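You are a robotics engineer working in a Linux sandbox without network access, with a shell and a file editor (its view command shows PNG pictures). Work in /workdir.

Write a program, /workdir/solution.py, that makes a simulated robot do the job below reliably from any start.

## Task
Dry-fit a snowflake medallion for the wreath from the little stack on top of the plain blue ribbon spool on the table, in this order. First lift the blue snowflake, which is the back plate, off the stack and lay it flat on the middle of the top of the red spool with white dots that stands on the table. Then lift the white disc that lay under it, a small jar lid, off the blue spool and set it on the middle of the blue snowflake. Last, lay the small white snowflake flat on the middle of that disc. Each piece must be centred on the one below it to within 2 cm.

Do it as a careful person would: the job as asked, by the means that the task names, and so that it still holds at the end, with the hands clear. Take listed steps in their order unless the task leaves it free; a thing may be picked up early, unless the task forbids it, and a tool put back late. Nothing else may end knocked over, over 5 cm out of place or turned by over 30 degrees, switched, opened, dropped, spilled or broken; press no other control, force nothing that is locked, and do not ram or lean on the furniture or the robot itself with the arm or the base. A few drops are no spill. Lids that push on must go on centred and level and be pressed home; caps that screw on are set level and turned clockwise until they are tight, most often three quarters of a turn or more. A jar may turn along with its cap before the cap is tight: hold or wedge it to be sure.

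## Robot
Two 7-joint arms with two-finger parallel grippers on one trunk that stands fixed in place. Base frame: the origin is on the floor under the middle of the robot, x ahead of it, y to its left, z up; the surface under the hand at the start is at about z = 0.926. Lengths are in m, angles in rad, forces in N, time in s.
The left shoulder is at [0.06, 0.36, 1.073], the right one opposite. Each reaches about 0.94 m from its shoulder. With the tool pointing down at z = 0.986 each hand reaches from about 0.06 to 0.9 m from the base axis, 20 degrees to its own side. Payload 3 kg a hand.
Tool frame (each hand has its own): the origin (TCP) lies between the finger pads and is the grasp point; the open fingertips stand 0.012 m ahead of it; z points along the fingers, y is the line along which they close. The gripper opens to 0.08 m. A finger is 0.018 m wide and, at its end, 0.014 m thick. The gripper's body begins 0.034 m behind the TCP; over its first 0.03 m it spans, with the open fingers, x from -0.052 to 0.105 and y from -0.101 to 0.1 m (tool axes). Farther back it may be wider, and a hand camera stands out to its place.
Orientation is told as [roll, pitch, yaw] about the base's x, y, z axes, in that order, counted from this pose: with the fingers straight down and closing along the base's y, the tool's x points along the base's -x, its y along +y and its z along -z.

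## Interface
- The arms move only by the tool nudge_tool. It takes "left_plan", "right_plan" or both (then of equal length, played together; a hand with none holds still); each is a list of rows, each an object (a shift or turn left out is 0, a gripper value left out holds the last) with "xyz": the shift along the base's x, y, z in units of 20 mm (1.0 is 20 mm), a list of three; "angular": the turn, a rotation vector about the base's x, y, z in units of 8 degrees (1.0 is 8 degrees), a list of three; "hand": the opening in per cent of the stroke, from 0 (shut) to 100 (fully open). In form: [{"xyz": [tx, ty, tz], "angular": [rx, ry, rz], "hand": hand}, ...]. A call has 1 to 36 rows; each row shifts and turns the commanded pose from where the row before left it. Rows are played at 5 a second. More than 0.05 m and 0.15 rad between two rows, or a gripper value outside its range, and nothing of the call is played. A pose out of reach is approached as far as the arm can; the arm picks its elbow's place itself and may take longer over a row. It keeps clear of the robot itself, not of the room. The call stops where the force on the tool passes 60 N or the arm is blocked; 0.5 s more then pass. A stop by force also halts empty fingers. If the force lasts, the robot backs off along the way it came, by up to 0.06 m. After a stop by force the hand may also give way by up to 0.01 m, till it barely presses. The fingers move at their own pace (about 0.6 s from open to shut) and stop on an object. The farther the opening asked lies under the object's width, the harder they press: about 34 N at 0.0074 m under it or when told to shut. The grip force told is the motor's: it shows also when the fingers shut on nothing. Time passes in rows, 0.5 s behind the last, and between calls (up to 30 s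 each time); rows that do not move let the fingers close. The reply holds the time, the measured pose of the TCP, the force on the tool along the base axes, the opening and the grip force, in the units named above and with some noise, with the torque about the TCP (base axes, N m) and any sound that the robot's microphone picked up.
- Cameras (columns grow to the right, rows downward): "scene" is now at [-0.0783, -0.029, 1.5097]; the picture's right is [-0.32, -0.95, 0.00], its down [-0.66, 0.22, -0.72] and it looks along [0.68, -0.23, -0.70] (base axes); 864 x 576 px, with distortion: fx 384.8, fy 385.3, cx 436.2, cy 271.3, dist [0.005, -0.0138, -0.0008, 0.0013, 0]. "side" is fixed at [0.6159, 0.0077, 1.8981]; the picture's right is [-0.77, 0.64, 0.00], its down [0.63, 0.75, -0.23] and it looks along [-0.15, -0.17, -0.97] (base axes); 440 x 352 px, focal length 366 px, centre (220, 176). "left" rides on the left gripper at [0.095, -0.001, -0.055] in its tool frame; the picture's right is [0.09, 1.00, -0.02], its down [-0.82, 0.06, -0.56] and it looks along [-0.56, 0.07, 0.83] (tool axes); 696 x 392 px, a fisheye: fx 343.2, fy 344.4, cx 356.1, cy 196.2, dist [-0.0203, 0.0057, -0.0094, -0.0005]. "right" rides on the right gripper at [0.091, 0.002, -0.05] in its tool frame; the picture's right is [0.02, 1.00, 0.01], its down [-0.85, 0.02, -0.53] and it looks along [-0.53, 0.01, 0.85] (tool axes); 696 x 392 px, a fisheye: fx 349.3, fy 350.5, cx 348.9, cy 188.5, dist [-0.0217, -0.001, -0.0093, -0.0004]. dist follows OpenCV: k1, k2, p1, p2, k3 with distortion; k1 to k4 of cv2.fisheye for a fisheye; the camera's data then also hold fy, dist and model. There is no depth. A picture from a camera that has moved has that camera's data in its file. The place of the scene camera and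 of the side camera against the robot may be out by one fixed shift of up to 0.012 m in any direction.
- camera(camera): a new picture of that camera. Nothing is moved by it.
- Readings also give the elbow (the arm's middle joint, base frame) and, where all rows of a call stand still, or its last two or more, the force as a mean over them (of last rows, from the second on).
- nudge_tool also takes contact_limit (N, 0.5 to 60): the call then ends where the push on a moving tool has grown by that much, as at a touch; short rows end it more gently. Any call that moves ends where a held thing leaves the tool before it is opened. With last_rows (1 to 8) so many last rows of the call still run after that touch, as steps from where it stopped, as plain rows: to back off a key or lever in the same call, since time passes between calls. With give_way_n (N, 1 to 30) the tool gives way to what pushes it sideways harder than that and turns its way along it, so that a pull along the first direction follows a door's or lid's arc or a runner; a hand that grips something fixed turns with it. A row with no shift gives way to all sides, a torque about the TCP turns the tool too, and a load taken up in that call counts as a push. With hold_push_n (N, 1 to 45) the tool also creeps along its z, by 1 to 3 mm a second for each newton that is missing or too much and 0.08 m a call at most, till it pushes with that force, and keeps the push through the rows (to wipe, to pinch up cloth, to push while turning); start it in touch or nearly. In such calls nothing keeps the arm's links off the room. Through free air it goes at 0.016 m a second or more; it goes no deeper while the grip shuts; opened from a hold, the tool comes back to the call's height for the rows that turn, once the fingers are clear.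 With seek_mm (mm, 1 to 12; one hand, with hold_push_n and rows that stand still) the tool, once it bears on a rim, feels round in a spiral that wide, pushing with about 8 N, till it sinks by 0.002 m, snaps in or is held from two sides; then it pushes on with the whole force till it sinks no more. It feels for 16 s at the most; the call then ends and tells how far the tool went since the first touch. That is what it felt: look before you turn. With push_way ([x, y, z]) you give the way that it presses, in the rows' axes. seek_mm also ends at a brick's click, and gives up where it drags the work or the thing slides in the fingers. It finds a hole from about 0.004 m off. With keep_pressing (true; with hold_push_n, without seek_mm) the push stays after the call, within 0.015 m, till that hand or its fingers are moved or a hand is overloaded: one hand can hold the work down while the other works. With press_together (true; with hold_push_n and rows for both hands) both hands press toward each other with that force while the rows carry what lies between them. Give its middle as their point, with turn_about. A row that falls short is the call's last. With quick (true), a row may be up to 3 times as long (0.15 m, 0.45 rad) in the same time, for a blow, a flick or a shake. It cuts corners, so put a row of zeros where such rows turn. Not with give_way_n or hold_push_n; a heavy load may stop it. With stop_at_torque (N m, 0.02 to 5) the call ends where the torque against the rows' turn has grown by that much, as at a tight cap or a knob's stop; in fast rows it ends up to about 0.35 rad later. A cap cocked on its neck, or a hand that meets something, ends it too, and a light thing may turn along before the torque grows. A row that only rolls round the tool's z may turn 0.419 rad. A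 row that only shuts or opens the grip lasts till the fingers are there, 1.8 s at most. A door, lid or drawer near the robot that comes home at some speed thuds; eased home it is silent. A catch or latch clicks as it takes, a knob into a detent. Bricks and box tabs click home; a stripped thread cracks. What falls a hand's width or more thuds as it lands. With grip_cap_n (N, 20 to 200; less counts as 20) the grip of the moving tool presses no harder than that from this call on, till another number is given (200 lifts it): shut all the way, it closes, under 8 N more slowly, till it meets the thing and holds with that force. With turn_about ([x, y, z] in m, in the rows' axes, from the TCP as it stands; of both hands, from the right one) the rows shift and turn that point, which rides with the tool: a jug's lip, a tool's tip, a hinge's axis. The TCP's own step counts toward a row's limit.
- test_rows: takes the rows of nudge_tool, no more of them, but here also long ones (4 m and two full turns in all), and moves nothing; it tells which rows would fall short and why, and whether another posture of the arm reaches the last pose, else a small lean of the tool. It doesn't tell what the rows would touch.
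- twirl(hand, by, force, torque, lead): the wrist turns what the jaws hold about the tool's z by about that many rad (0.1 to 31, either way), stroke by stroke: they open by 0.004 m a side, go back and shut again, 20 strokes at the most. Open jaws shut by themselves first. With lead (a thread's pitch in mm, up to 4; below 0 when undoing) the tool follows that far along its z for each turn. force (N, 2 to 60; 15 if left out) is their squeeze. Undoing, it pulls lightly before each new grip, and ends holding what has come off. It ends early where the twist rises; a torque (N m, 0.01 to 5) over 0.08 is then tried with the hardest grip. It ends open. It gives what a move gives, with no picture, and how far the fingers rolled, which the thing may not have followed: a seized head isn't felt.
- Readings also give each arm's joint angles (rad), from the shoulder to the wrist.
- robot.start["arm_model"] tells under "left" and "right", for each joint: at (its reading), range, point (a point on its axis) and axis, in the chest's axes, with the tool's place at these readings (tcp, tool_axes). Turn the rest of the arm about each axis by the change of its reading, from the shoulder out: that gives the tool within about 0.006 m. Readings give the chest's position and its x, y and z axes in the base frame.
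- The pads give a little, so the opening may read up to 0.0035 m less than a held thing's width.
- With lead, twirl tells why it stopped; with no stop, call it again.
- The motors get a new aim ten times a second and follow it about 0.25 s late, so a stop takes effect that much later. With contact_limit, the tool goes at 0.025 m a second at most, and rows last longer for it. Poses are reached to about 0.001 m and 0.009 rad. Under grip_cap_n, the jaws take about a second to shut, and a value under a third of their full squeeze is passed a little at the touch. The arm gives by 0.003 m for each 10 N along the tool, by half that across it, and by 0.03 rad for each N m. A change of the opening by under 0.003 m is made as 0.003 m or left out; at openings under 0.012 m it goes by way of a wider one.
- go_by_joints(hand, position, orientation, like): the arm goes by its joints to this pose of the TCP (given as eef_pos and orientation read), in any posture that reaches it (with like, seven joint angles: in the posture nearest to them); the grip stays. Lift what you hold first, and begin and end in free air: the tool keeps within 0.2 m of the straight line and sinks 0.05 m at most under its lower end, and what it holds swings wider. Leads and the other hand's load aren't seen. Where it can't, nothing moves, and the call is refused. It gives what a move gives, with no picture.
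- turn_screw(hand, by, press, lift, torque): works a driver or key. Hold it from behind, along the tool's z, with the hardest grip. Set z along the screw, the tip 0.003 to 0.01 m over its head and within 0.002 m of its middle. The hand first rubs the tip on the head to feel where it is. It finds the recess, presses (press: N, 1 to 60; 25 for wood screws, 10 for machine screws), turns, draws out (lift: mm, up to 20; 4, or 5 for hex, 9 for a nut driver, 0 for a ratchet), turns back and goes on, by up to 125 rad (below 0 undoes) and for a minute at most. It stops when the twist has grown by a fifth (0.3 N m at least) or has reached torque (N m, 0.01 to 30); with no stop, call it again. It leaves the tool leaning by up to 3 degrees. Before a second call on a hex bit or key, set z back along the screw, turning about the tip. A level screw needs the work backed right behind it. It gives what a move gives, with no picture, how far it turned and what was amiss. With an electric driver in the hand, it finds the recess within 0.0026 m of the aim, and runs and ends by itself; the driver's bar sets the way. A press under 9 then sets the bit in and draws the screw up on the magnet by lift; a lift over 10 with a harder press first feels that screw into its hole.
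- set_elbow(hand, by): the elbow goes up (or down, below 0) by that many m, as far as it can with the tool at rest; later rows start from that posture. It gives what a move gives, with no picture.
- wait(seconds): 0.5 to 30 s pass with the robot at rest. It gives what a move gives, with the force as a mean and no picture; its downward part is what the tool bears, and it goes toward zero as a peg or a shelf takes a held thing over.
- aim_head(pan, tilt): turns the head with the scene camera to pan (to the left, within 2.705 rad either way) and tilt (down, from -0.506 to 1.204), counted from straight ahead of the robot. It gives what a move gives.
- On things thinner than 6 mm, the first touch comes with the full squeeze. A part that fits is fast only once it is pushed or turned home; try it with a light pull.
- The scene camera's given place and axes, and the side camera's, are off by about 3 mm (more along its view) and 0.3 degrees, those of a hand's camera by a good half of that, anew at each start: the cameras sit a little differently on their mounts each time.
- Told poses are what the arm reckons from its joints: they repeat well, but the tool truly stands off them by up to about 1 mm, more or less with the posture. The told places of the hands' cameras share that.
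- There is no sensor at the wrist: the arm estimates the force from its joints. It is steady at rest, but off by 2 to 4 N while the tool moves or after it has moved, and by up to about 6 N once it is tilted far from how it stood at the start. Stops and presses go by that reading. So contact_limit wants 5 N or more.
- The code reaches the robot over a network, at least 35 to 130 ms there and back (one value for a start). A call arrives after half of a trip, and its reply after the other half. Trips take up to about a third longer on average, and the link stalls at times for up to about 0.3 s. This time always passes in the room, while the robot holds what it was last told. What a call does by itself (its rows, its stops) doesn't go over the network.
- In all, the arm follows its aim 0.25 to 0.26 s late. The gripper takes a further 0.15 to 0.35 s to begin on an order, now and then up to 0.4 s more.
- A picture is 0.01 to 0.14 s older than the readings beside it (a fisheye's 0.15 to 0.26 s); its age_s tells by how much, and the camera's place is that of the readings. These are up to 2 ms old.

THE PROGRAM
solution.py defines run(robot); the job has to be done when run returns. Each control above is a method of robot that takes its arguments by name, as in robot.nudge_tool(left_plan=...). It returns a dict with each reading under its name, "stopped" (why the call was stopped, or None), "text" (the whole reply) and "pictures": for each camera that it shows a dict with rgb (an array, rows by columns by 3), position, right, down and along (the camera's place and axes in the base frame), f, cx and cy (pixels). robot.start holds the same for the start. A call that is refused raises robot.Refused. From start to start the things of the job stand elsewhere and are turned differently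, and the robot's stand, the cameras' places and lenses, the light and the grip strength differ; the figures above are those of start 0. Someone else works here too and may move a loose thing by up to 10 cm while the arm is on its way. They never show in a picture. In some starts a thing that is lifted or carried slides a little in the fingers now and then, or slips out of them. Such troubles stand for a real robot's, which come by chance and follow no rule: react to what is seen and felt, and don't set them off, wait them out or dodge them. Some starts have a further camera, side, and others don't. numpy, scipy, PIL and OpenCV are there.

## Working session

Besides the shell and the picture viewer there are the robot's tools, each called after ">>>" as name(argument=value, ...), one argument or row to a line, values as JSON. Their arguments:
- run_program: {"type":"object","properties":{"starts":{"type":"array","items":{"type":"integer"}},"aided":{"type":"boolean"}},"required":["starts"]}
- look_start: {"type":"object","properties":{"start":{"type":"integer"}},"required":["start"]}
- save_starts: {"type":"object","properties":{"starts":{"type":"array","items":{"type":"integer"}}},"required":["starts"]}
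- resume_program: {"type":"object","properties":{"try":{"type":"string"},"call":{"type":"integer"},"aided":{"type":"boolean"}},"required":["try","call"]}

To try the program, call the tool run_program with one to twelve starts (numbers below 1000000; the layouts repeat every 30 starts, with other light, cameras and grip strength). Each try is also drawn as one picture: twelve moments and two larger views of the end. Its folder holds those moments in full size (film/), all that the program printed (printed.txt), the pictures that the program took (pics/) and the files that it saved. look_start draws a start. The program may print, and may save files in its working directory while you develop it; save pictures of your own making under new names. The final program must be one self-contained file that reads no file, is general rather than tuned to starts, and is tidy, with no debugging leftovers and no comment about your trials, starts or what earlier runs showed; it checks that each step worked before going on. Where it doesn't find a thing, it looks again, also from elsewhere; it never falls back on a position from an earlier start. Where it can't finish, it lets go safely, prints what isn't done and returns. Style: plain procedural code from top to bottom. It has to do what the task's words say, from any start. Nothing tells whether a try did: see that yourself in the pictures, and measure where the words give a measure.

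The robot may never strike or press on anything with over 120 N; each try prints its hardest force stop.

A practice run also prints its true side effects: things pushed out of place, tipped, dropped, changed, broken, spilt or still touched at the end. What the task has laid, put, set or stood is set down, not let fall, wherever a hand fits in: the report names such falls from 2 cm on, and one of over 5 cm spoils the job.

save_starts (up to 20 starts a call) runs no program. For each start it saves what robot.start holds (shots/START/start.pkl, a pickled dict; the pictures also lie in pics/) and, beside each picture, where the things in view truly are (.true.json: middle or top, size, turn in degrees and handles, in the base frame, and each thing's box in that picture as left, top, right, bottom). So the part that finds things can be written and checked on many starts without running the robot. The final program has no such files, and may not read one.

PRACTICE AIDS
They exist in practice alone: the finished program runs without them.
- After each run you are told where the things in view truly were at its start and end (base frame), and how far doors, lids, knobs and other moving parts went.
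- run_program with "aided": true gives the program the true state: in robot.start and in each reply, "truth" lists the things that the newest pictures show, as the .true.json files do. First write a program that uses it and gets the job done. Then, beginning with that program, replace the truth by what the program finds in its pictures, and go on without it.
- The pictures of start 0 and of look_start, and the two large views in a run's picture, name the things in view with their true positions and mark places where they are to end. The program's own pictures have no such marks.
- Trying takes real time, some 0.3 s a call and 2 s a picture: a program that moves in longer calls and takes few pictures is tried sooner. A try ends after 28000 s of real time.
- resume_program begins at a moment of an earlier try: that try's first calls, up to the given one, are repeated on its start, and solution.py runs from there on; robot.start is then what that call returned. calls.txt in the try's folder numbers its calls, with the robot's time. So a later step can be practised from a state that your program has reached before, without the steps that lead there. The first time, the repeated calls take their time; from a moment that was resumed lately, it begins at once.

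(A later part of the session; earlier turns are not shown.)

```bash
cd /workdir && cat build.sh && wc -l p1_vision.py p2_motion.py p3_job.py dbg.py && cat p1_vision.py
```

```text
cd /workdir; cat p1_vision.py p2_motion.py p3_job.py > core.py; cp core.py solution.py; [ "$1" = final ] || cat dbg.py >> solution.py; python3 -c "import core"
  365 p1_vision.py
  239 p2_motion.py
  586 p3_job.py
   75 dbg.py
 1265 total
"""Stack the blue snowflake, the jar lid and the white snowflake on the red dotted spool.

Both hand cameras first sweep over the table. That gives a height map of what stands in the
way and the places of the spools. Each piece is then measured from close by, gripped, set
down by touch and measured again where it lies.

A hand pose is [x, y, z, yaw, lean]: the TCP, the turn about the vertical, and the lean about
the line along which the fingers close (above zero it lifts the hand's camera).
"""
import itertools

import cv2
import numpy as np
from scipy import fft, ndimage, optimize
from scipy.spatial.transform import Rotation

SIDE = {"left": 1, "right": -1}
UP = np.array([0.0, 0.0, 1.0])
AREA_LOW, AREA_HIGH = np.array([0.2, -0.7]), np.array([1.0, 0.7])
CELL = 0.01

STROKE, TIP, GRIP_FORCE = 0.08, 0.012, 20
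UPPER_ARM, FOREARM, FOREARM_CRANK, WRIST_OFFSET, HAND_LENGTH = 0.3266, 0.3928, 0.2116, 0.088, 0.207
# Balls that cover the hand and its load (tool x, y, z, radius) and the arm (back from the wrist, inward, radius).
HAND_BALLS = np.array(
    [(0, y, z, r) for y in (-0.047, 0.047) for z, r in ((0.001, 0.012), (-0.02, 0.017))]
    + [(0, y, z, r) for y in (-0.08, -0.04, 0, 0.04, 0.08) for z, r in ((-0.056, 0.027), (-0.092, 0.034))]
    + [(-0.036, 0, -0.062, 0.019), (0.093, 0, -0.069, 0.022), (0.06, 0, -0.087, 0.018),
       (0, 0, -0.14, 0.07), (0, 0, -0.18, 0.055), (0, 0, -0.22, 0.06)])
LOAD_BALLS = np.array([(x, y, 0.008, 0.016) for x in (-0.022, 0, 0.022) for y in (-0.02, 0.02)])
ARM_BALLS = np.array([(0, 0, 0.06), (0, 0.07, 0.055), (0.07, 0.09, 0.045), (0.14, 0.065, 0.05),
                      (0.21, 0.015, 0.062), (0.29, 0, 0.062), (0.37, 0, 0.065)])
# Points of the hand's underside in tool axes: fingers, body, the spur opposite the camera, and the wrist.
UNDERSIDE = np.array(
    [(x, y * side, z) for x in (-0.009, 0.009) for y in (0.03, 0.04, 0.054) for side in (-1, 1) for z in (TIP, -0.01)]
    + [(x, y, -0.025) for x in (-0.011, 0.011) for y in (-0.066, 0.066)]
    + [(x * side, y, z) for x, z in ((0.017, -0.034), (0.02, -0.04), (0.021, -0.055), (0.024, -0.07))
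       for side in (-1, 1) for y in np.linspace(-0.102, 0.102, 15)]
    + [(x, y, -0.045) for x in np.linspace(-0.02, -0.052, 9) for y in (-0.016, 0, 0.016)]
    + [(-0.054, y, z) for y in (-0.016, 0.016) for z in (-0.06, -0.075, -0.09)]
    + [(r * np.cos(a), r * np.sin(a), z) for r, z in ((0.056, -0.1), (0.063, -0.115), (0.07, -0.13))
       for a in np.arange(16) * np.pi / 8])

SHAPE = {"red spool": "spool", "blue spool": "spool",
         "blue snowflake": "flake", "lid": "lid", "white snowflake": "flake"}
SPOOLS = ["red spool", "blue spool"]
PIECES = ["blue snowflake", "lid", "white snowflake"]
RADII = {"spool": (0.044, 0.058), "lid": (0.0205, 0.0275), "flake": (0.030, 0.039)}
THICKNESS = {"lid": 0.51, "flake": 0.12}  # as a share of the radius
STACK_HEIGHT, RELEASE_GAP = 0.025, 0.005
GOOD_FIT = {"spool": 0.5, "lid": 0.55, "flake": 0.33}
FAINT_FIT, CONFIRMING_FIT = 0.3, 0.41
CENTRED, BARELY_CENTRED = 0.010, 0.016
NEAR, FAR = 0.18, 0.32  # viewing distances for measuring and for searching
LEANS = np.arange(-6, 7) * 0.1
LEVEL, STEEP = np.zeros(2), 1.0  # a slope points uphill and is as long as its angle


class Stuck(Exception):
    """A step can't be carried out as planned."""


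def unit(v):
    return v / np.linalg.norm(v, axis=-1, keepdims=True)


def grid(*values):
    return np.array(list(itertools.product(*values)), float)


def apart(a, b):
    """Level distance between points."""
    return np.linalg.norm(np.asarray(a)[..., :2] - np.asarray(b)[..., :2], axis=-1)


def wrap(angle, period=2 * np.pi):
    return (angle + period / 2) % period - period / 2


def tipping(slope):
    """The axes, as rows, of a face with that slope; the last is its normal."""
    return Rotation.from_rotvec([slope[1], -slope[0], 0]).as_matrix().T


# ---------------------------------------------------------------- pictures

def lens(view, x, y, z):
    """Pixels of points given in the axes of a hand's fisheye camera."""
    k = view["dist"]
    r = np.hypot(x, y) + 1e-12
    t = np.minimum(np.arctan2(r, z), 1.3)
    t2 = t * t
    scale = t * (1 + t2 * (k[0] + t2 * (k[1] + t2 * (k[2] + t2 * k[3])))) / r
    return np.stack([view["f"] * x * scale + view["cx"], view["fy"] * y * scale + view["cy"]], -1)


def project(view, points):
    p = np.asarray(points, float) - view["position"]
    return lens(view, p @ view["right"], p @ view["down"], p @ view["along"])


def free_pixels(view, tcp, axes, opening, loaded):
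    """Mask of the pixels that show neither the fingers, nor their load, nor the rim of the lens."""
    rows, cols = view["rgb"].shape[:2]
    mask = np.zeros((rows, cols), np.uint8)
    cv2.circle(mask, (int(view["cx"]), int(view["cy"])), int(0.47 * cols), 1, -1)
    mask[:2], mask[-2:] = 0, 0
    finger = np.vstack([grid((-0.011, 0.011), (-0.002, 0.016), (0.014,)),
                        grid((-0.013, 0.013), (-0.002, 0.030), (-0.02, -0.036))]) + [0, opening / 2, 0]
    load = np.array([(0.04 * np.cos(a), 0.04 * np.sin(a), z) for a in np.arange(12) * np.pi / 6 for z in (0, 0.016)])
    for body in [finger, finger * [1, -1, 1]] + ([load] if loaded else []):
        corners = project(view, tcp + body @ axes).astype(np.int32)
        cv2.fillConvexPoly(mask, cv2.convexHull(corners), 0)
    return mask


def sample(view, points):
    """Colours at a 2-D array of points, and which of them the picture shows."""
    pixels = project(view, points).astype(np.float32)
    rgb = cv2.remap(view["rgb"].astype(np.float32), pixels, None, cv2.INTER_LINEAR,
                    borderMode=cv2.BORDER_REPLICATE)
    return rgb, cv2.remap(view["free"], pixels, None, cv2.INTER_NEAREST) > 0


def level_grid(low, high, z, step):
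    x, y = np.meshgrid(np.arange(low[0], high[0], step), np.arange(low[1], high[1], step), indexing="ij")
    return np.stack([x, y, np.full_like(x, z)], -1)


# ---------------------------------------------------------------- heights by stereo

def stereo_points(a, b):
    """Points in space from two pictures taken side by side."""
    focal, rows, cols = 260.0, 640, 600
    base = b["position"] - a["position"]
    ex = unit(base)
    ez = unit(ex * ex[2] - UP)
    v, u = np.mgrid[:rows, :cols]
    rays = (u[..., None] - 0.58 * cols) * ex + (v[..., None] - rows / 2) * np.cross(ez, ex) + focal * ez
    images, seen = [], []
    for view in (a, b):
        rgb, ok = sample(view, view["position"] + rays)
        rgb = cv2.GaussianBlur(16 * np.sqrt(rgb), (0, 0), 0.8)
        images.append((rgb * ok[..., None]).astype(np.uint8))
        seen.append(ndimage.minimum_filter(ok, 11))
    matcher = cv2.StereoSGBM_create(16, 112, 7, P1=600, P2=3000, disp12MaxDiff=1, preFilterCap=31,
                                    uniquenessRatio=15, speckleWindowSize=60, speckleRange=1)
    shift = matcher.compute(*images) / 16.0
    across = np.abs(cv2.Sobel(images[0], cv2.CV_32F, 1, 0)).max(-1) / 8
    along = np.abs(cv2.Sobel(images[0], cv2.CV_32F, 0, 1)).max(-1) / 8
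    detailed = (across > 2.0) & (cv2.blur(across, (5, 5)) > 0.4 * cv2.blur(along, (5, 5)))
    partner = np.clip(u - shift, 0, cols - 1).astype(int)
    good = (shift > 16) & seen[0] & seen[1][v, partner] & detailed
    return a["position"] + rays[good] * (np.linalg.norm(base) / shift[good])[:, None]


def table_level(clouds):
    """The height at which most of the points over the work area lie."""
    points = np.vstack(clouds)
    z = points[((points[:, :2] > AREA_LOW + 0.15) & (points[:, :2] < AREA_HIGH - 0.15)).all(1), 2]
    counts, edges = np.histogram(z, np.arange(0.6, 1.2, 0.002))
    peak = edges[np.argmax(ndimage.uniform_filter1d(counts, 5))]
    return float(np.median(z[np.abs(z - peak) < 0.012]))


def height_map(clouds, table, spools):
    """Height over the table of all but the spools, as far as several stereo pairs agree on it."""
    shape = (*np.round((AREA_HIGH - AREA_LOW) / CELL).astype(int), 34)
    span = [*zip(AREA_LOW, AREA_HIGH), (table, table + shape[2] * CELL)]
    filled, votes = np.zeros(shape, bool), np.zeros(shape, int)
    for cloud in clouds:
        keep = cloud[:, 2] > table + 0.03
        for spool in spools:
            keep &= apart(cloud, spool["at"]) > spool["radius"] + 0.025
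        hit = np.histogramdd(cloud[keep], shape, span)[0] >= 3
        filled |= hit
        votes += ndimage.maximum_filter(hit, 3)
    filled &= votes >= 2
    labels, count = ndimage.label(ndimage.maximum_filter(filled, (3, 3, 5)))
    sizes = ndimage.sum(filled, labels, np.arange(count + 1))
    support = ndimage.maximum(votes * filled, labels, np.arange(count + 1))
    filled &= ((sizes >= 6) & (support >= 3) | (sizes >= 40))[labels]
    heights = ndimage.grey_closing((filled * (np.arange(shape[2]) + 1) * CELL).max(-1), 5)
    # Plain sloping sides give no stereo points, so whatever is tall gets a wide foot.
    labels, count = ndimage.label(heights > 0.095, np.ones((3, 3)))
    cells = np.stack(np.indices(heights.shape), -1)
    for middle in ndimage.center_of_mass(heights, labels, np.arange(count) + 1):
        heights = np.maximum(heights, 0.11 - 1.3 * CELL * apart(cells, middle))
    return heights


# ---------------------------------------------------------------- finding things by their outlines

def outline(shape):
    """Points and normals, as complex numbers, of the top edge of a thing of radius one."""
    if shape != "flake":
        ring = np.exp(2j * np.pi * np.arange(180) / 180)
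        return ring, ring
    twig = np.exp(1j * np.radians(50))
    edges = [(0.15 + 0.075j, 0.51 + 0.075j, 1j), (0.72 + 0.075j, 1 + 0.075j, 1j), (1, 1 + 0.07j, 1),
             (0.55 + twig * (0.08 + 0.06j), 0.55 + twig * (0.32 + 0.06j), 1j * twig),
             (0.55 + twig * (0.18 - 0.06j), 0.55 + twig * (0.32 - 0.06j), 1j * twig),
             (0.55 + twig * (0.32 - 0.05j), 0.55 + twig * (0.32 + 0.05j), twig)]
    half = np.array([(a + (b - a) * t / abs(b - a), normal)
                     for a, b, normal in edges for t in np.arange(0.015, abs(b - a), 0.03)])
    arm = np.vstack([half, half.conj()])
    whole = np.vstack([arm * np.exp(1j * np.pi / 3 * k) for k in range(6)])
    return whole[:, 0], whole[:, 1]


def behind_spools(eye, points, spools):
    """Which of the points a spool hides from the eye."""
    hidden = np.zeros(np.broadcast(eye[..., 0], points[..., 0]).shape, bool)
    for spool in spools:
        rise = spool["at"][2] - points[..., 2]
        way = (eye - points)[..., :2] * (rise / (eye - points)[..., 2])[..., None]
        to_axis = spool["at"][:2] - points[..., :2]
        t = np.clip((to_axis * way).sum(-1) / ((way * way).sum(-1) + 1e-12), 0, 1)
        hidden |= (rise > 0.02) & (apart(to_axis, way * t[..., None]) < spool["radius"] + 0.001)
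    return hidden


def edge_field(view, points, spools):
    """Edges of the picture laid on a flat grid, and where the picture shows the grid.

    An edge is a complex number with twice the angle of its normal, so that it counts the same
    from dark to light and from light to dark. Its size nears one where it stands out of the grain.
    """
    rgb, seen = sample(view, points)
    seen &= ~behind_spools(view["position"], points, spools)
    if not seen.any():
        return np.zeros(seen.shape, np.complex64), seen
    down, across = points[1, 0] - points[0, 0], points[0, 1] - points[0, 0]
    step = np.linalg.norm(down)
    pixel = (view["position"] - points[0, 0]) @ unit(np.cross(down, across)) / view["f"]
    light = cv2.GaussianBlur(np.sqrt(rgb + 10), (0, 0), max(0.6, 0.8 * pixel / step))
    slope = (cv2.Scharr(light, cv2.CV_32F, 0, 1) + 1j * cv2.Scharr(light, cv2.CV_32F, 1, 0)) / 32
    power = (slope.real ** 2 + slope.imag ** 2).sum(-1)
    grain = 8 * np.percentile(power[seen], 30) + (0.05 * step / pixel) ** 2
    return ((slope ** 2).sum(-1) / (power + grain) * seen).astype(np.complex64), seen


def facing(views, point, slope):
    """The pictures that show a face from the front."""
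    return [view for view in views if unit(view["position"] - point) @ tipping(slope)[2] > 0.4]


def search(views, shape, low, high, levels, radii, step, spools=(), count=1, slope=LEVEL):
    """The places between the corners low and high at which the outline fits best, count a level.

    With a slope, that whole block is tipped about its middle.
    """
    border = max(radii) + 2 * step
    low, high = np.asarray(low)[:2] - border, np.asarray(high)[:2] + border
    middle, tip = np.array([*(low + high) / 2, np.mean(levels)]), tipping(slope)
    places = level_grid(low, high, 0, step)[..., :2]
    size = places.shape[:2]
    padded = [fft.next_fast_len(n) for n in size]
    spectra = []
    for z in levels:
        plane = middle + (level_grid(low, high, z, step) - middle) @ tip
        fields, seen = zip(*(edge_field(view, plane, spools) for view in views))
        shown = np.maximum(sum(seen), min(len(views), 1.5)).astype(np.float32)
        spectra.append(fft.fft2(sum(fields) / shown, padded))
    spectra = np.array(spectra)
    points, normals = outline(shape)
    forms = grid(radii, np.radians(np.arange(0, 60, 4)) if shape == "flake" else [0])
    best, form = np.full((len(levels), *size), -1.0, np.float32), np.zeros((len(levels), *size), int)
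    for index, (radius, yaw) in enumerate(forms):
        cells = points * np.exp(1j * yaw) * radius / step
        pattern = np.zeros(padded, np.complex64)
        np.add.at(pattern, (np.rint(cells.real).astype(int), np.rint(cells.imag).astype(int)),
                  (normals * np.exp(1j * yaw)) ** 2 / len(points))
        score = fft.ifft2(spectra * fft.fft2(pattern).conj()).real[:, :size[0], :size[1]]
        form[score > best] = index
        best = np.maximum(best, score)
    best[:, ((places < low + border) | (places > high - border)).any(-1)] = -1
    found = []
    for z, scores, indices in zip(levels, best, form):
        for _ in range(count):
            cell = np.unravel_index(np.argmax(scores), size)
            radius, yaw = forms[indices[cell]]
            found.append({"shape": shape, "at": middle + ([*places[cell], z] - middle) @ tip, "radius": radius,
                          "yaw": yaw, "slope": slope, "score": float(scores[cell])})
            scores[apart(places, places[cell]) < radius] = -1
    return sorted(found, key=lambda thing: -thing["score"])


def on_top(thing, points):
    """Points in space for points of a thing's top face, given as in outline."""
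    flat = points * thing["radius"] * np.exp(1j * thing["yaw"])
    return thing["at"] + np.stack([flat.real, flat.imag], -1) @ tipping(thing["slope"])[:2]


def refine(views, thing, spools, free):
    """Fit an outline closely. free names what may change: x, y, z, radius, yaw (w), slopes (a, b).

    The result tells how many of the pictures show the outline, and its score in the worst of them.
    """
    step, reach, tip = 0.0007, thing["radius"] + 0.02, tipping(thing["slope"])
    plane = thing["at"] + level_grid((-reach, -reach), (reach, reach), 0, step) @ tip
    fields = [(tip @ (view["position"] - thing["at"]), *edge_field(view, plane, spools))
              for view in facing(views, thing["at"], thing["slope"])]
    points, normals = outline(thing["shape"])
    scales = dict(x=0.001, y=0.001, z=0.002, r=0.0007, w=0.03, a=0.1, b=0.1)
    names = [name for name in free if name != "w" or thing["shape"] == "flake"]

    def changed(values):
        d = dict.fromkeys(scales, 0.0) | {name: value * scales[name] for name, value in zip(names, values)}
        return thing | {"at": thing["at"] + [d["x"], d["y"], d["z"]], "radius": thing["radius"] + d["r"],
                        "yaw": thing["yaw"] + d["w"], "slope": thing["slope"] + [d["a"], d["b"]]}

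    def agreement(trial):
        edge = (on_top(trial, points) - thing["at"]) @ tip.T
        expected = (normals * np.exp(1j * trial["yaw"])).conj() ** 2
        for eye, field, seen in fields:
            laid = eye + (edge - eye) * eye[2] / (eye[2] - edge[:, 2:])
            cells = (laid[:, :2].T + reach) / step
            yield ((ndimage.map_coordinates(field, cells, order=1) * expected).real.mean(),
                   ndimage.map_coordinates(seen, cells, order=0).mean())

    values = np.zeros(len(names))
    for _ in range(2):
        simplex = np.vstack([values, values + np.eye(len(names))])
        values = optimize.minimize(lambda v: -sum(fit for fit, _ in agreement(changed(v))), values,
                                   method="Nelder-Mead",
                                   options={"initial_simplex": simplex, "xatol": 0.05, "fatol": 1e-3}).x
    fitted = changed(values)
    scores = [fit / shown for fit, shown in agreement(fitted) if shown > 0.4]
    return fitted | {"score": min(scores, default=0.0), "shown_by": len(scores)}


def colours(view, points, spools=()):
    """The colours of those points that the picture shows."""
    rgb, seen = sample(view, points[None])
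    return rgb[0][seen[0] & ~behind_spools(view["position"], points, spools)] + 4


def looks_like(views, thing, name, spools):
    """Whether the colours inside an outline are those of the named thing."""
    votes = []
    for view in views:
        if thing["shape"] == "spool":
            rim = on_top(thing, 0.95 * outline("spool")[0][::3])
            rim = rim[(unit(view["position"] - rim) * unit(rim - thing["at"])).sum(-1) > 0.12]
            points = np.vstack([rim - UP * thing["radius"] * depth for depth in (0.5, 0.7, 0.9, 1.1)])
        else:
            rays = np.exp(1j * np.pi / 3 * np.arange(0, 6, 1 if thing["shape"] == "flake" else 0.25))
            points = on_top(thing, np.outer(rays, np.linspace(0.1, 0.8, 8)).ravel())
        rgb = colours(view, points, () if thing["shape"] == "spool" else spools) if len(points) else []
        if len(rgb) < 20:
            continue
        red, green, blue = np.log(rgb / view["white"]).T
        pale = (np.abs(blue - red) < 0.28) & (np.abs(green - red) < 0.28) & (green > -1.2)
        votes.append({"red spool": (red - green > 0.6) & (red - blue > 0.6),
                      "blue spool": (blue - red > 0.4) & (blue - green > 0.25),
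                      "blue snowflake": (blue - red > np.where(rgb[:, 2] > 250, 0.15, 0.28)) & (green - red > 0.12),
                      "lid": pale & (np.abs(green - np.median(green)) < 0.3),
                      "white snowflake": pale}[name].mean())
    if thing["shape"] == "spool":
        return max(votes, default=0) > 0.3
    # Glare can turn the blue snowflake white in one picture.
    if name == "white snowflake" and looks_like(views, thing, "blue snowflake", spools):
        return False
    return max(votes, default=0) > 0.5
```

```bash
cd /workdir && cat p2_motion.py
```

```text
# ---------------------------------------------------------------- reach and clearance

def tool_axes(poses):
    """The tool's x, y and z axes as rows."""
    c, s, cl, sl = np.cos(poses[..., 3]), np.sin(poses[..., 3]), np.cos(poses[..., 4]), np.sin(poses[..., 4])
    return np.stack([np.stack([-c * cl, -s * cl, sl], -1), np.stack([-s, c, 0 * c], -1),
                     np.stack([-c * sl, -s * sl, -cl], -1)], -2)


def bearing(job, hand, points):
    """The direction in which points lie from a shoulder."""
    way = points[..., :2] - job["shoulder"][hand][:2]
    return np.arctan2(way[..., 1], way[..., 0])


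def posture(job, hand, poses):
    """Wrist, forearm direction and inner side of the arm with its elbow up, and its strain.

    The strain is zero in an easy posture and over one in a posture that is out of bounds.
    """
    shoulder, axes = job["shoulder"][hand], tool_axes(poses)
    fingers = axes[:, 2]
    knuckle = poses[:, :3] - HAND_LENGTH * fingers
    forearm = knuckle - shoulder
    for _ in range(3):
        outward = unit(forearm - fingers * (forearm * fingers).sum(-1, keepdims=True))
        wrist = knuckle - WRIST_OFFSET * outward
        span = np.linalg.norm(wrist - shoulder, axis=-1, keepdims=True)
        line = (wrist - shoulder) / span
        above = unit(UP - line * line[:, 2:])
        foot = np.clip((span ** 2 + UPPER_ARM ** 2 - FOREARM ** 2) / (2 * span), -UPPER_ARM, UPPER_ARM)
        dip = np.arctan2(np.sqrt(UPPER_ARM ** 2 - foot ** 2), span - foot) + FOREARM_CRANK
        forearm = line * np.cos(dip) - above * np.sin(dip)
    rough = poses[:, 3] - bearing(job, hand, poses)
    twist = np.arctan2(-(outward * axes[:, 1]).sum(-1), -(outward * axes[:, 0]).sum(-1))
    twist = SIDE[hand] * (rough + wrap(twist - rough))
    bend = np.arccos((forearm * fingers).sum(-1))
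    low, high = job["twist range"][hand]
    strain = np.max([(span[:, 0] - 0.66) / 0.042, (0.28 - span[:, 0]) / 0.055, (0.7 - bend) / 0.4,
                     (bend - 2.4) / 0.4, (twist - high + 0.55) / 0.4, (low + 0.55 - twist) / 0.4, 0 * bend], 0)
    return wrist, forearm, SIDE[hand] * np.cross(line, above), strain


def room(job, points):
    """Distance from points to the nearest thing on the height map."""
    cells = (points - [*AREA_LOW, job["table"]]) / CELL - 0.5
    return ndimage.map_coordinates(job["room"], np.moveaxis(cells, -1, 0), order=1, mode="nearest")


def clearance(job, hand, poses):
    """For each pose: the gap to the height map, the gap to the table and the stacks, and the strain."""
    wrist, forearm, inner, strain = posture(job, hand, poses)
    balls = np.vstack([HAND_BALLS, LOAD_BALLS]) if job["held"] else HAND_BALLS
    centres = np.concatenate([poses[:, None, :3] + balls[:, :3] @ tool_axes(poses),
                              wrist[:, None] - ARM_BALLS[:, :1] * forearm[:, None]
                              + ARM_BALLS[:, 1:2] * inner[:, None]], 1)
    radii = np.concatenate([balls[:, 3], ARM_BALLS[:, 2]])
    work = centres[..., 2] - job["table"] - 0.01
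    for spool in spools_of(job):
        beside = np.maximum(apart(centres, spool["at"]) - spool["radius"], 0)
        over = np.maximum(centres[..., 2] - spool["at"][2] - STACK_HEIGHT, 0)
        work = np.minimum(work, np.hypot(beside, over))
    return (room(job, centres) - radii).min(1), (work - radii).min(1), strain


def discomfort(gap, strain):
    """What a pose costs for being near an obstacle or near the arm's bounds."""
    cost = 4 * np.clip(1 - gap / 0.06, 0, None) ** 2 + 0.5 * strain ** 2
    return np.where((gap < 0.003) | (strain > 1), np.inf, cost)


def lowest(job, hand, poses, margin):
    """The TCP height at which each pose, let down, meets the table or a spool widened by margin."""
    camera = job["mount"][hand][0] + np.vstack([grid((-0.012, 0.0), (-0.014, 0, 0.014), (0.002,)),
                                                grid((0.016,), (-0.014, 0, 0.014), (-0.007,))])
    points = np.vstack([UNDERSIDE, camera]) @ tool_axes(poses)
    ground = np.full(points.shape[:2], job["floor"])
    for spool in spools_of(job):
        ground[apart(points + poses[:, None, :3], spool["at"]) < spool["radius"] + margin] = spool["at"][2]
    return (ground - points[..., 2]).max(1)


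def spools_of(job):
    return [job["things"][name] for name in SPOOLS if name in job["things"]]


def expect(job, name, at):
    """Note where a piece should lie now, so that it is looked for there first."""
    job["things"][name] = job["things"].get(name, {"radius": RADII[SHAPE[name]][1]}) | {"at": at, "slope": LEVEL}


# ---------------------------------------------------------------- moving

def pose_of(job, hand):
    at = np.array(job["now"][hand + "_eef_pos"])
    _, lean, yaw = job["now"][hand + "_orientation"]
    rough = bearing(job, hand, at) + SIDE[hand] * job["now"][hand + "_joint angles"][6]
    return np.array([*at, rough + wrap(yaw - rough), lean])


def at_height(poses, z):
    poses = np.array(poses, float)
    poses[..., 2] = z
    return poses


def steps(start, goal, pace):
    """How many rows it takes from one pose to another."""
    change = goal - start
    return int(np.ceil(max(np.linalg.norm(change[:3]) / pace, np.linalg.norm(change[3:]) / 0.12, 1e-6)))


def between(waypoints, pace):
    """Poses along the waypoints, pace apart at most, without the first."""
    return np.vstack([np.linspace(a, b, steps(a, b, pace) + 1)[1:] for a, b in zip(waypoints, waypoints[1:])])


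def command(job, control, **arguments):
    """Call one of the robot's controls and keep its readings. Tells whether it ran to its end."""
    try:
        job["now"] = getattr(job["robot"], control)(**arguments)
    except job["robot"].Refused as refusal:
        raise Stuck("a move was refused: %s" % refusal)
    return not job["now"]["stopped"]


def follow(job, paths, **options):
    """Play the hands' lists of poses and let the arms settle. Tells whether they got to the end."""
    rows = {}
    for hand, poses in paths.items():
        now = job["now"][hand + "_orientation"]
        rolls = np.linspace(now[0], 0, len(poses) + 1)[1:]
        turns = Rotation.from_euler("xyz", np.vstack([now, np.c_[rolls, poses[:, 4], poses[:, 3]]]))
        shifts = np.diff(np.vstack([job["now"][hand + "_eef_pos"], poses[:, :3]]), axis=0) / 0.02
        turns = (turns[1:] * turns[:-1].inv()).as_rotvec(degrees=True) / 8
        rows[hand] = [{"xyz": s.tolist(), "angular": t.tolist()} for s, t in zip(shifts, turns)] + [{}, {}]
    for first in range(0, len(rows[hand]), 36):
        plans = {hand + "_plan": plan[first:first + 36] for hand, plan in rows.items()}
        if not command(job, "nudge_tool", **plans, **options):
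            return False
    return True


def route(job, hand, start, goal):
    """The shortest of many ways to the goal that keeps clear and in reach."""
    ways = [[start, goal]]
    floor = max(start[2], goal[2])
    for z, pull_start, pull_goal in grid(np.arange(floor, max(floor, job["table"] + 0.4) + 0.01, 0.04),
                                         (0, 0.06, 0.15), (0, 0.06, 0.15)):
        raised = at_height([start, goal], z)
        raised[:, :2] += unit(job["shoulder"][hand][:2] - raised[:, :2]) * [[pull_start], [pull_goal]]
        ways.append([start, *raised, goal])
    random = np.random.default_rng(0)
    for _ in range(400):
        detour = np.linspace(start, goal, 4)[1:3] + random.normal(size=(2, 5)) * [0.09, 0.09, 0.07, 0.5, 0.15]
        ways.append([start, *detour, goal])
    ends = clearance(job, hand, np.array([start, goal]))
    wanted_gap, wanted_work = min(0.04, ends[0].min() - 0.003), min(0.012, ends[1].min() - 0.002)
    strain_limit = max(1.05, ends[2].max() + 0.02)
    best, best_gap = None, min(0.003, wanted_gap)
    for way in sorted(ways, key=lambda way: len(between(way, 0.01)) + 12 * (len(way) > 2)):
        gap, work, strain = clearance(job, hand, between(way, 0.01))
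        if work.min() >= wanted_work and strain.max() <= strain_limit and gap.min() > best_gap:
            best, best_gap = way, gap.min()
            if best_gap >= wanted_gap:
                break
    if best is None:
        raise Stuck("no clear way for the %s hand" % hand)
    return best


def check_load(job, hand):
    """Raise if the piece in the hand is gone; it is then looked for under the hand."""
    name = job["held"]
    if name and (job["now"][hand + "_opening"] < 0.0005 or "left the tool" in (job["now"]["stopped"] or "")):
        job["held"] = None
        expect(job, name, at_height(pose_of(job, hand), job["table"])[:3])
        raise Stuck("the %s slipped out of the fingers" % name)


def travel(job, hand, goal):
    """Go to a pose in free air, after the other hand has made room."""
    if job["hand"] not in (None, hand):
        park(job)
    job["hand"] = hand
    inner = posture(job, hand, pose_of(job, hand)[None])[2][0]
    if abs(inner @ (job["now"][hand + "_elbow"] - job["shoulder"][hand])) > 0.14:
        command(job, "set_elbow", hand=hand, by=0.2)  # the clearances hold for an elbow that is up
    for _ in range(3):
        way = route(job, hand, pose_of(job, hand), goal)
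        arrived = follow(job, {hand: between(way, 0.02 if job["held"] else 0.03)})
        check_load(job, hand)
        if not arrived:
            raise Stuck("the %s hand was stopped on its way: %s" % (hand, job["now"]["stopped"]))
        miss = np.abs(pose_of(job, hand) - goal)
        if miss[:3].max() < 0.005 and miss[3:].max() < 0.04:
            return
    raise Stuck("the %s hand falls short of its goal" % hand)


def parking(job, hand):
    return np.array([0.45, SIDE[hand] * 0.53, job["high"], 0.0, 0.0])


def park(job):
    if job["hand"]:
        travel(job, job["hand"], parking(job, job["hand"]))
        job["hand"] = None


def slide(job, hand, goal, pace=0.01):
    """Go in a straight line."""
    return follow(job, {hand: between([pose_of(job, hand), goal], pace)})


def lower(job, hand, goal, early):
    """Go down to the goal or to a touch, and tell whether there was one.

    A stop above the height early is tried again with more force, as the force reading wanders.
    """
    for limit in (6, 8, 10):
        start = pose_of(job, hand)
        slow = at_height(goal, np.clip(early + 0.004, goal[2], max(start[2], goal[2])))
        poses = np.vstack([between([start, at_height(goal, start[2]), slow], 0.005), between([slow, goal], 0.0015)])
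        touched = not follow(job, {hand: poses}, contact_limit=limit)
        check_load(job, hand)
        z = pose_of(job, hand)[2]
        if not touched or z < early or (limit > 6 and z > start[2] - 0.001):
            break
    return touched


def set_opening(job, hand, width, then=None):
    """Move the fingers, slowly if they close: fast ones can ride up on a thin edge. Tells whether they went on."""
    widths = [*np.arange(job["now"][hand + "_opening"] - 0.0032, width, -0.0032), width]
    rows = [{"hand": float(min(100 * w / STROKE, 100))} for w in widths + [width if then is None else then] * 3]
    return command(job, "nudge_tool", **{hand + "_plan": rows}, grip_cap_n=GRIP_FORCE)
```

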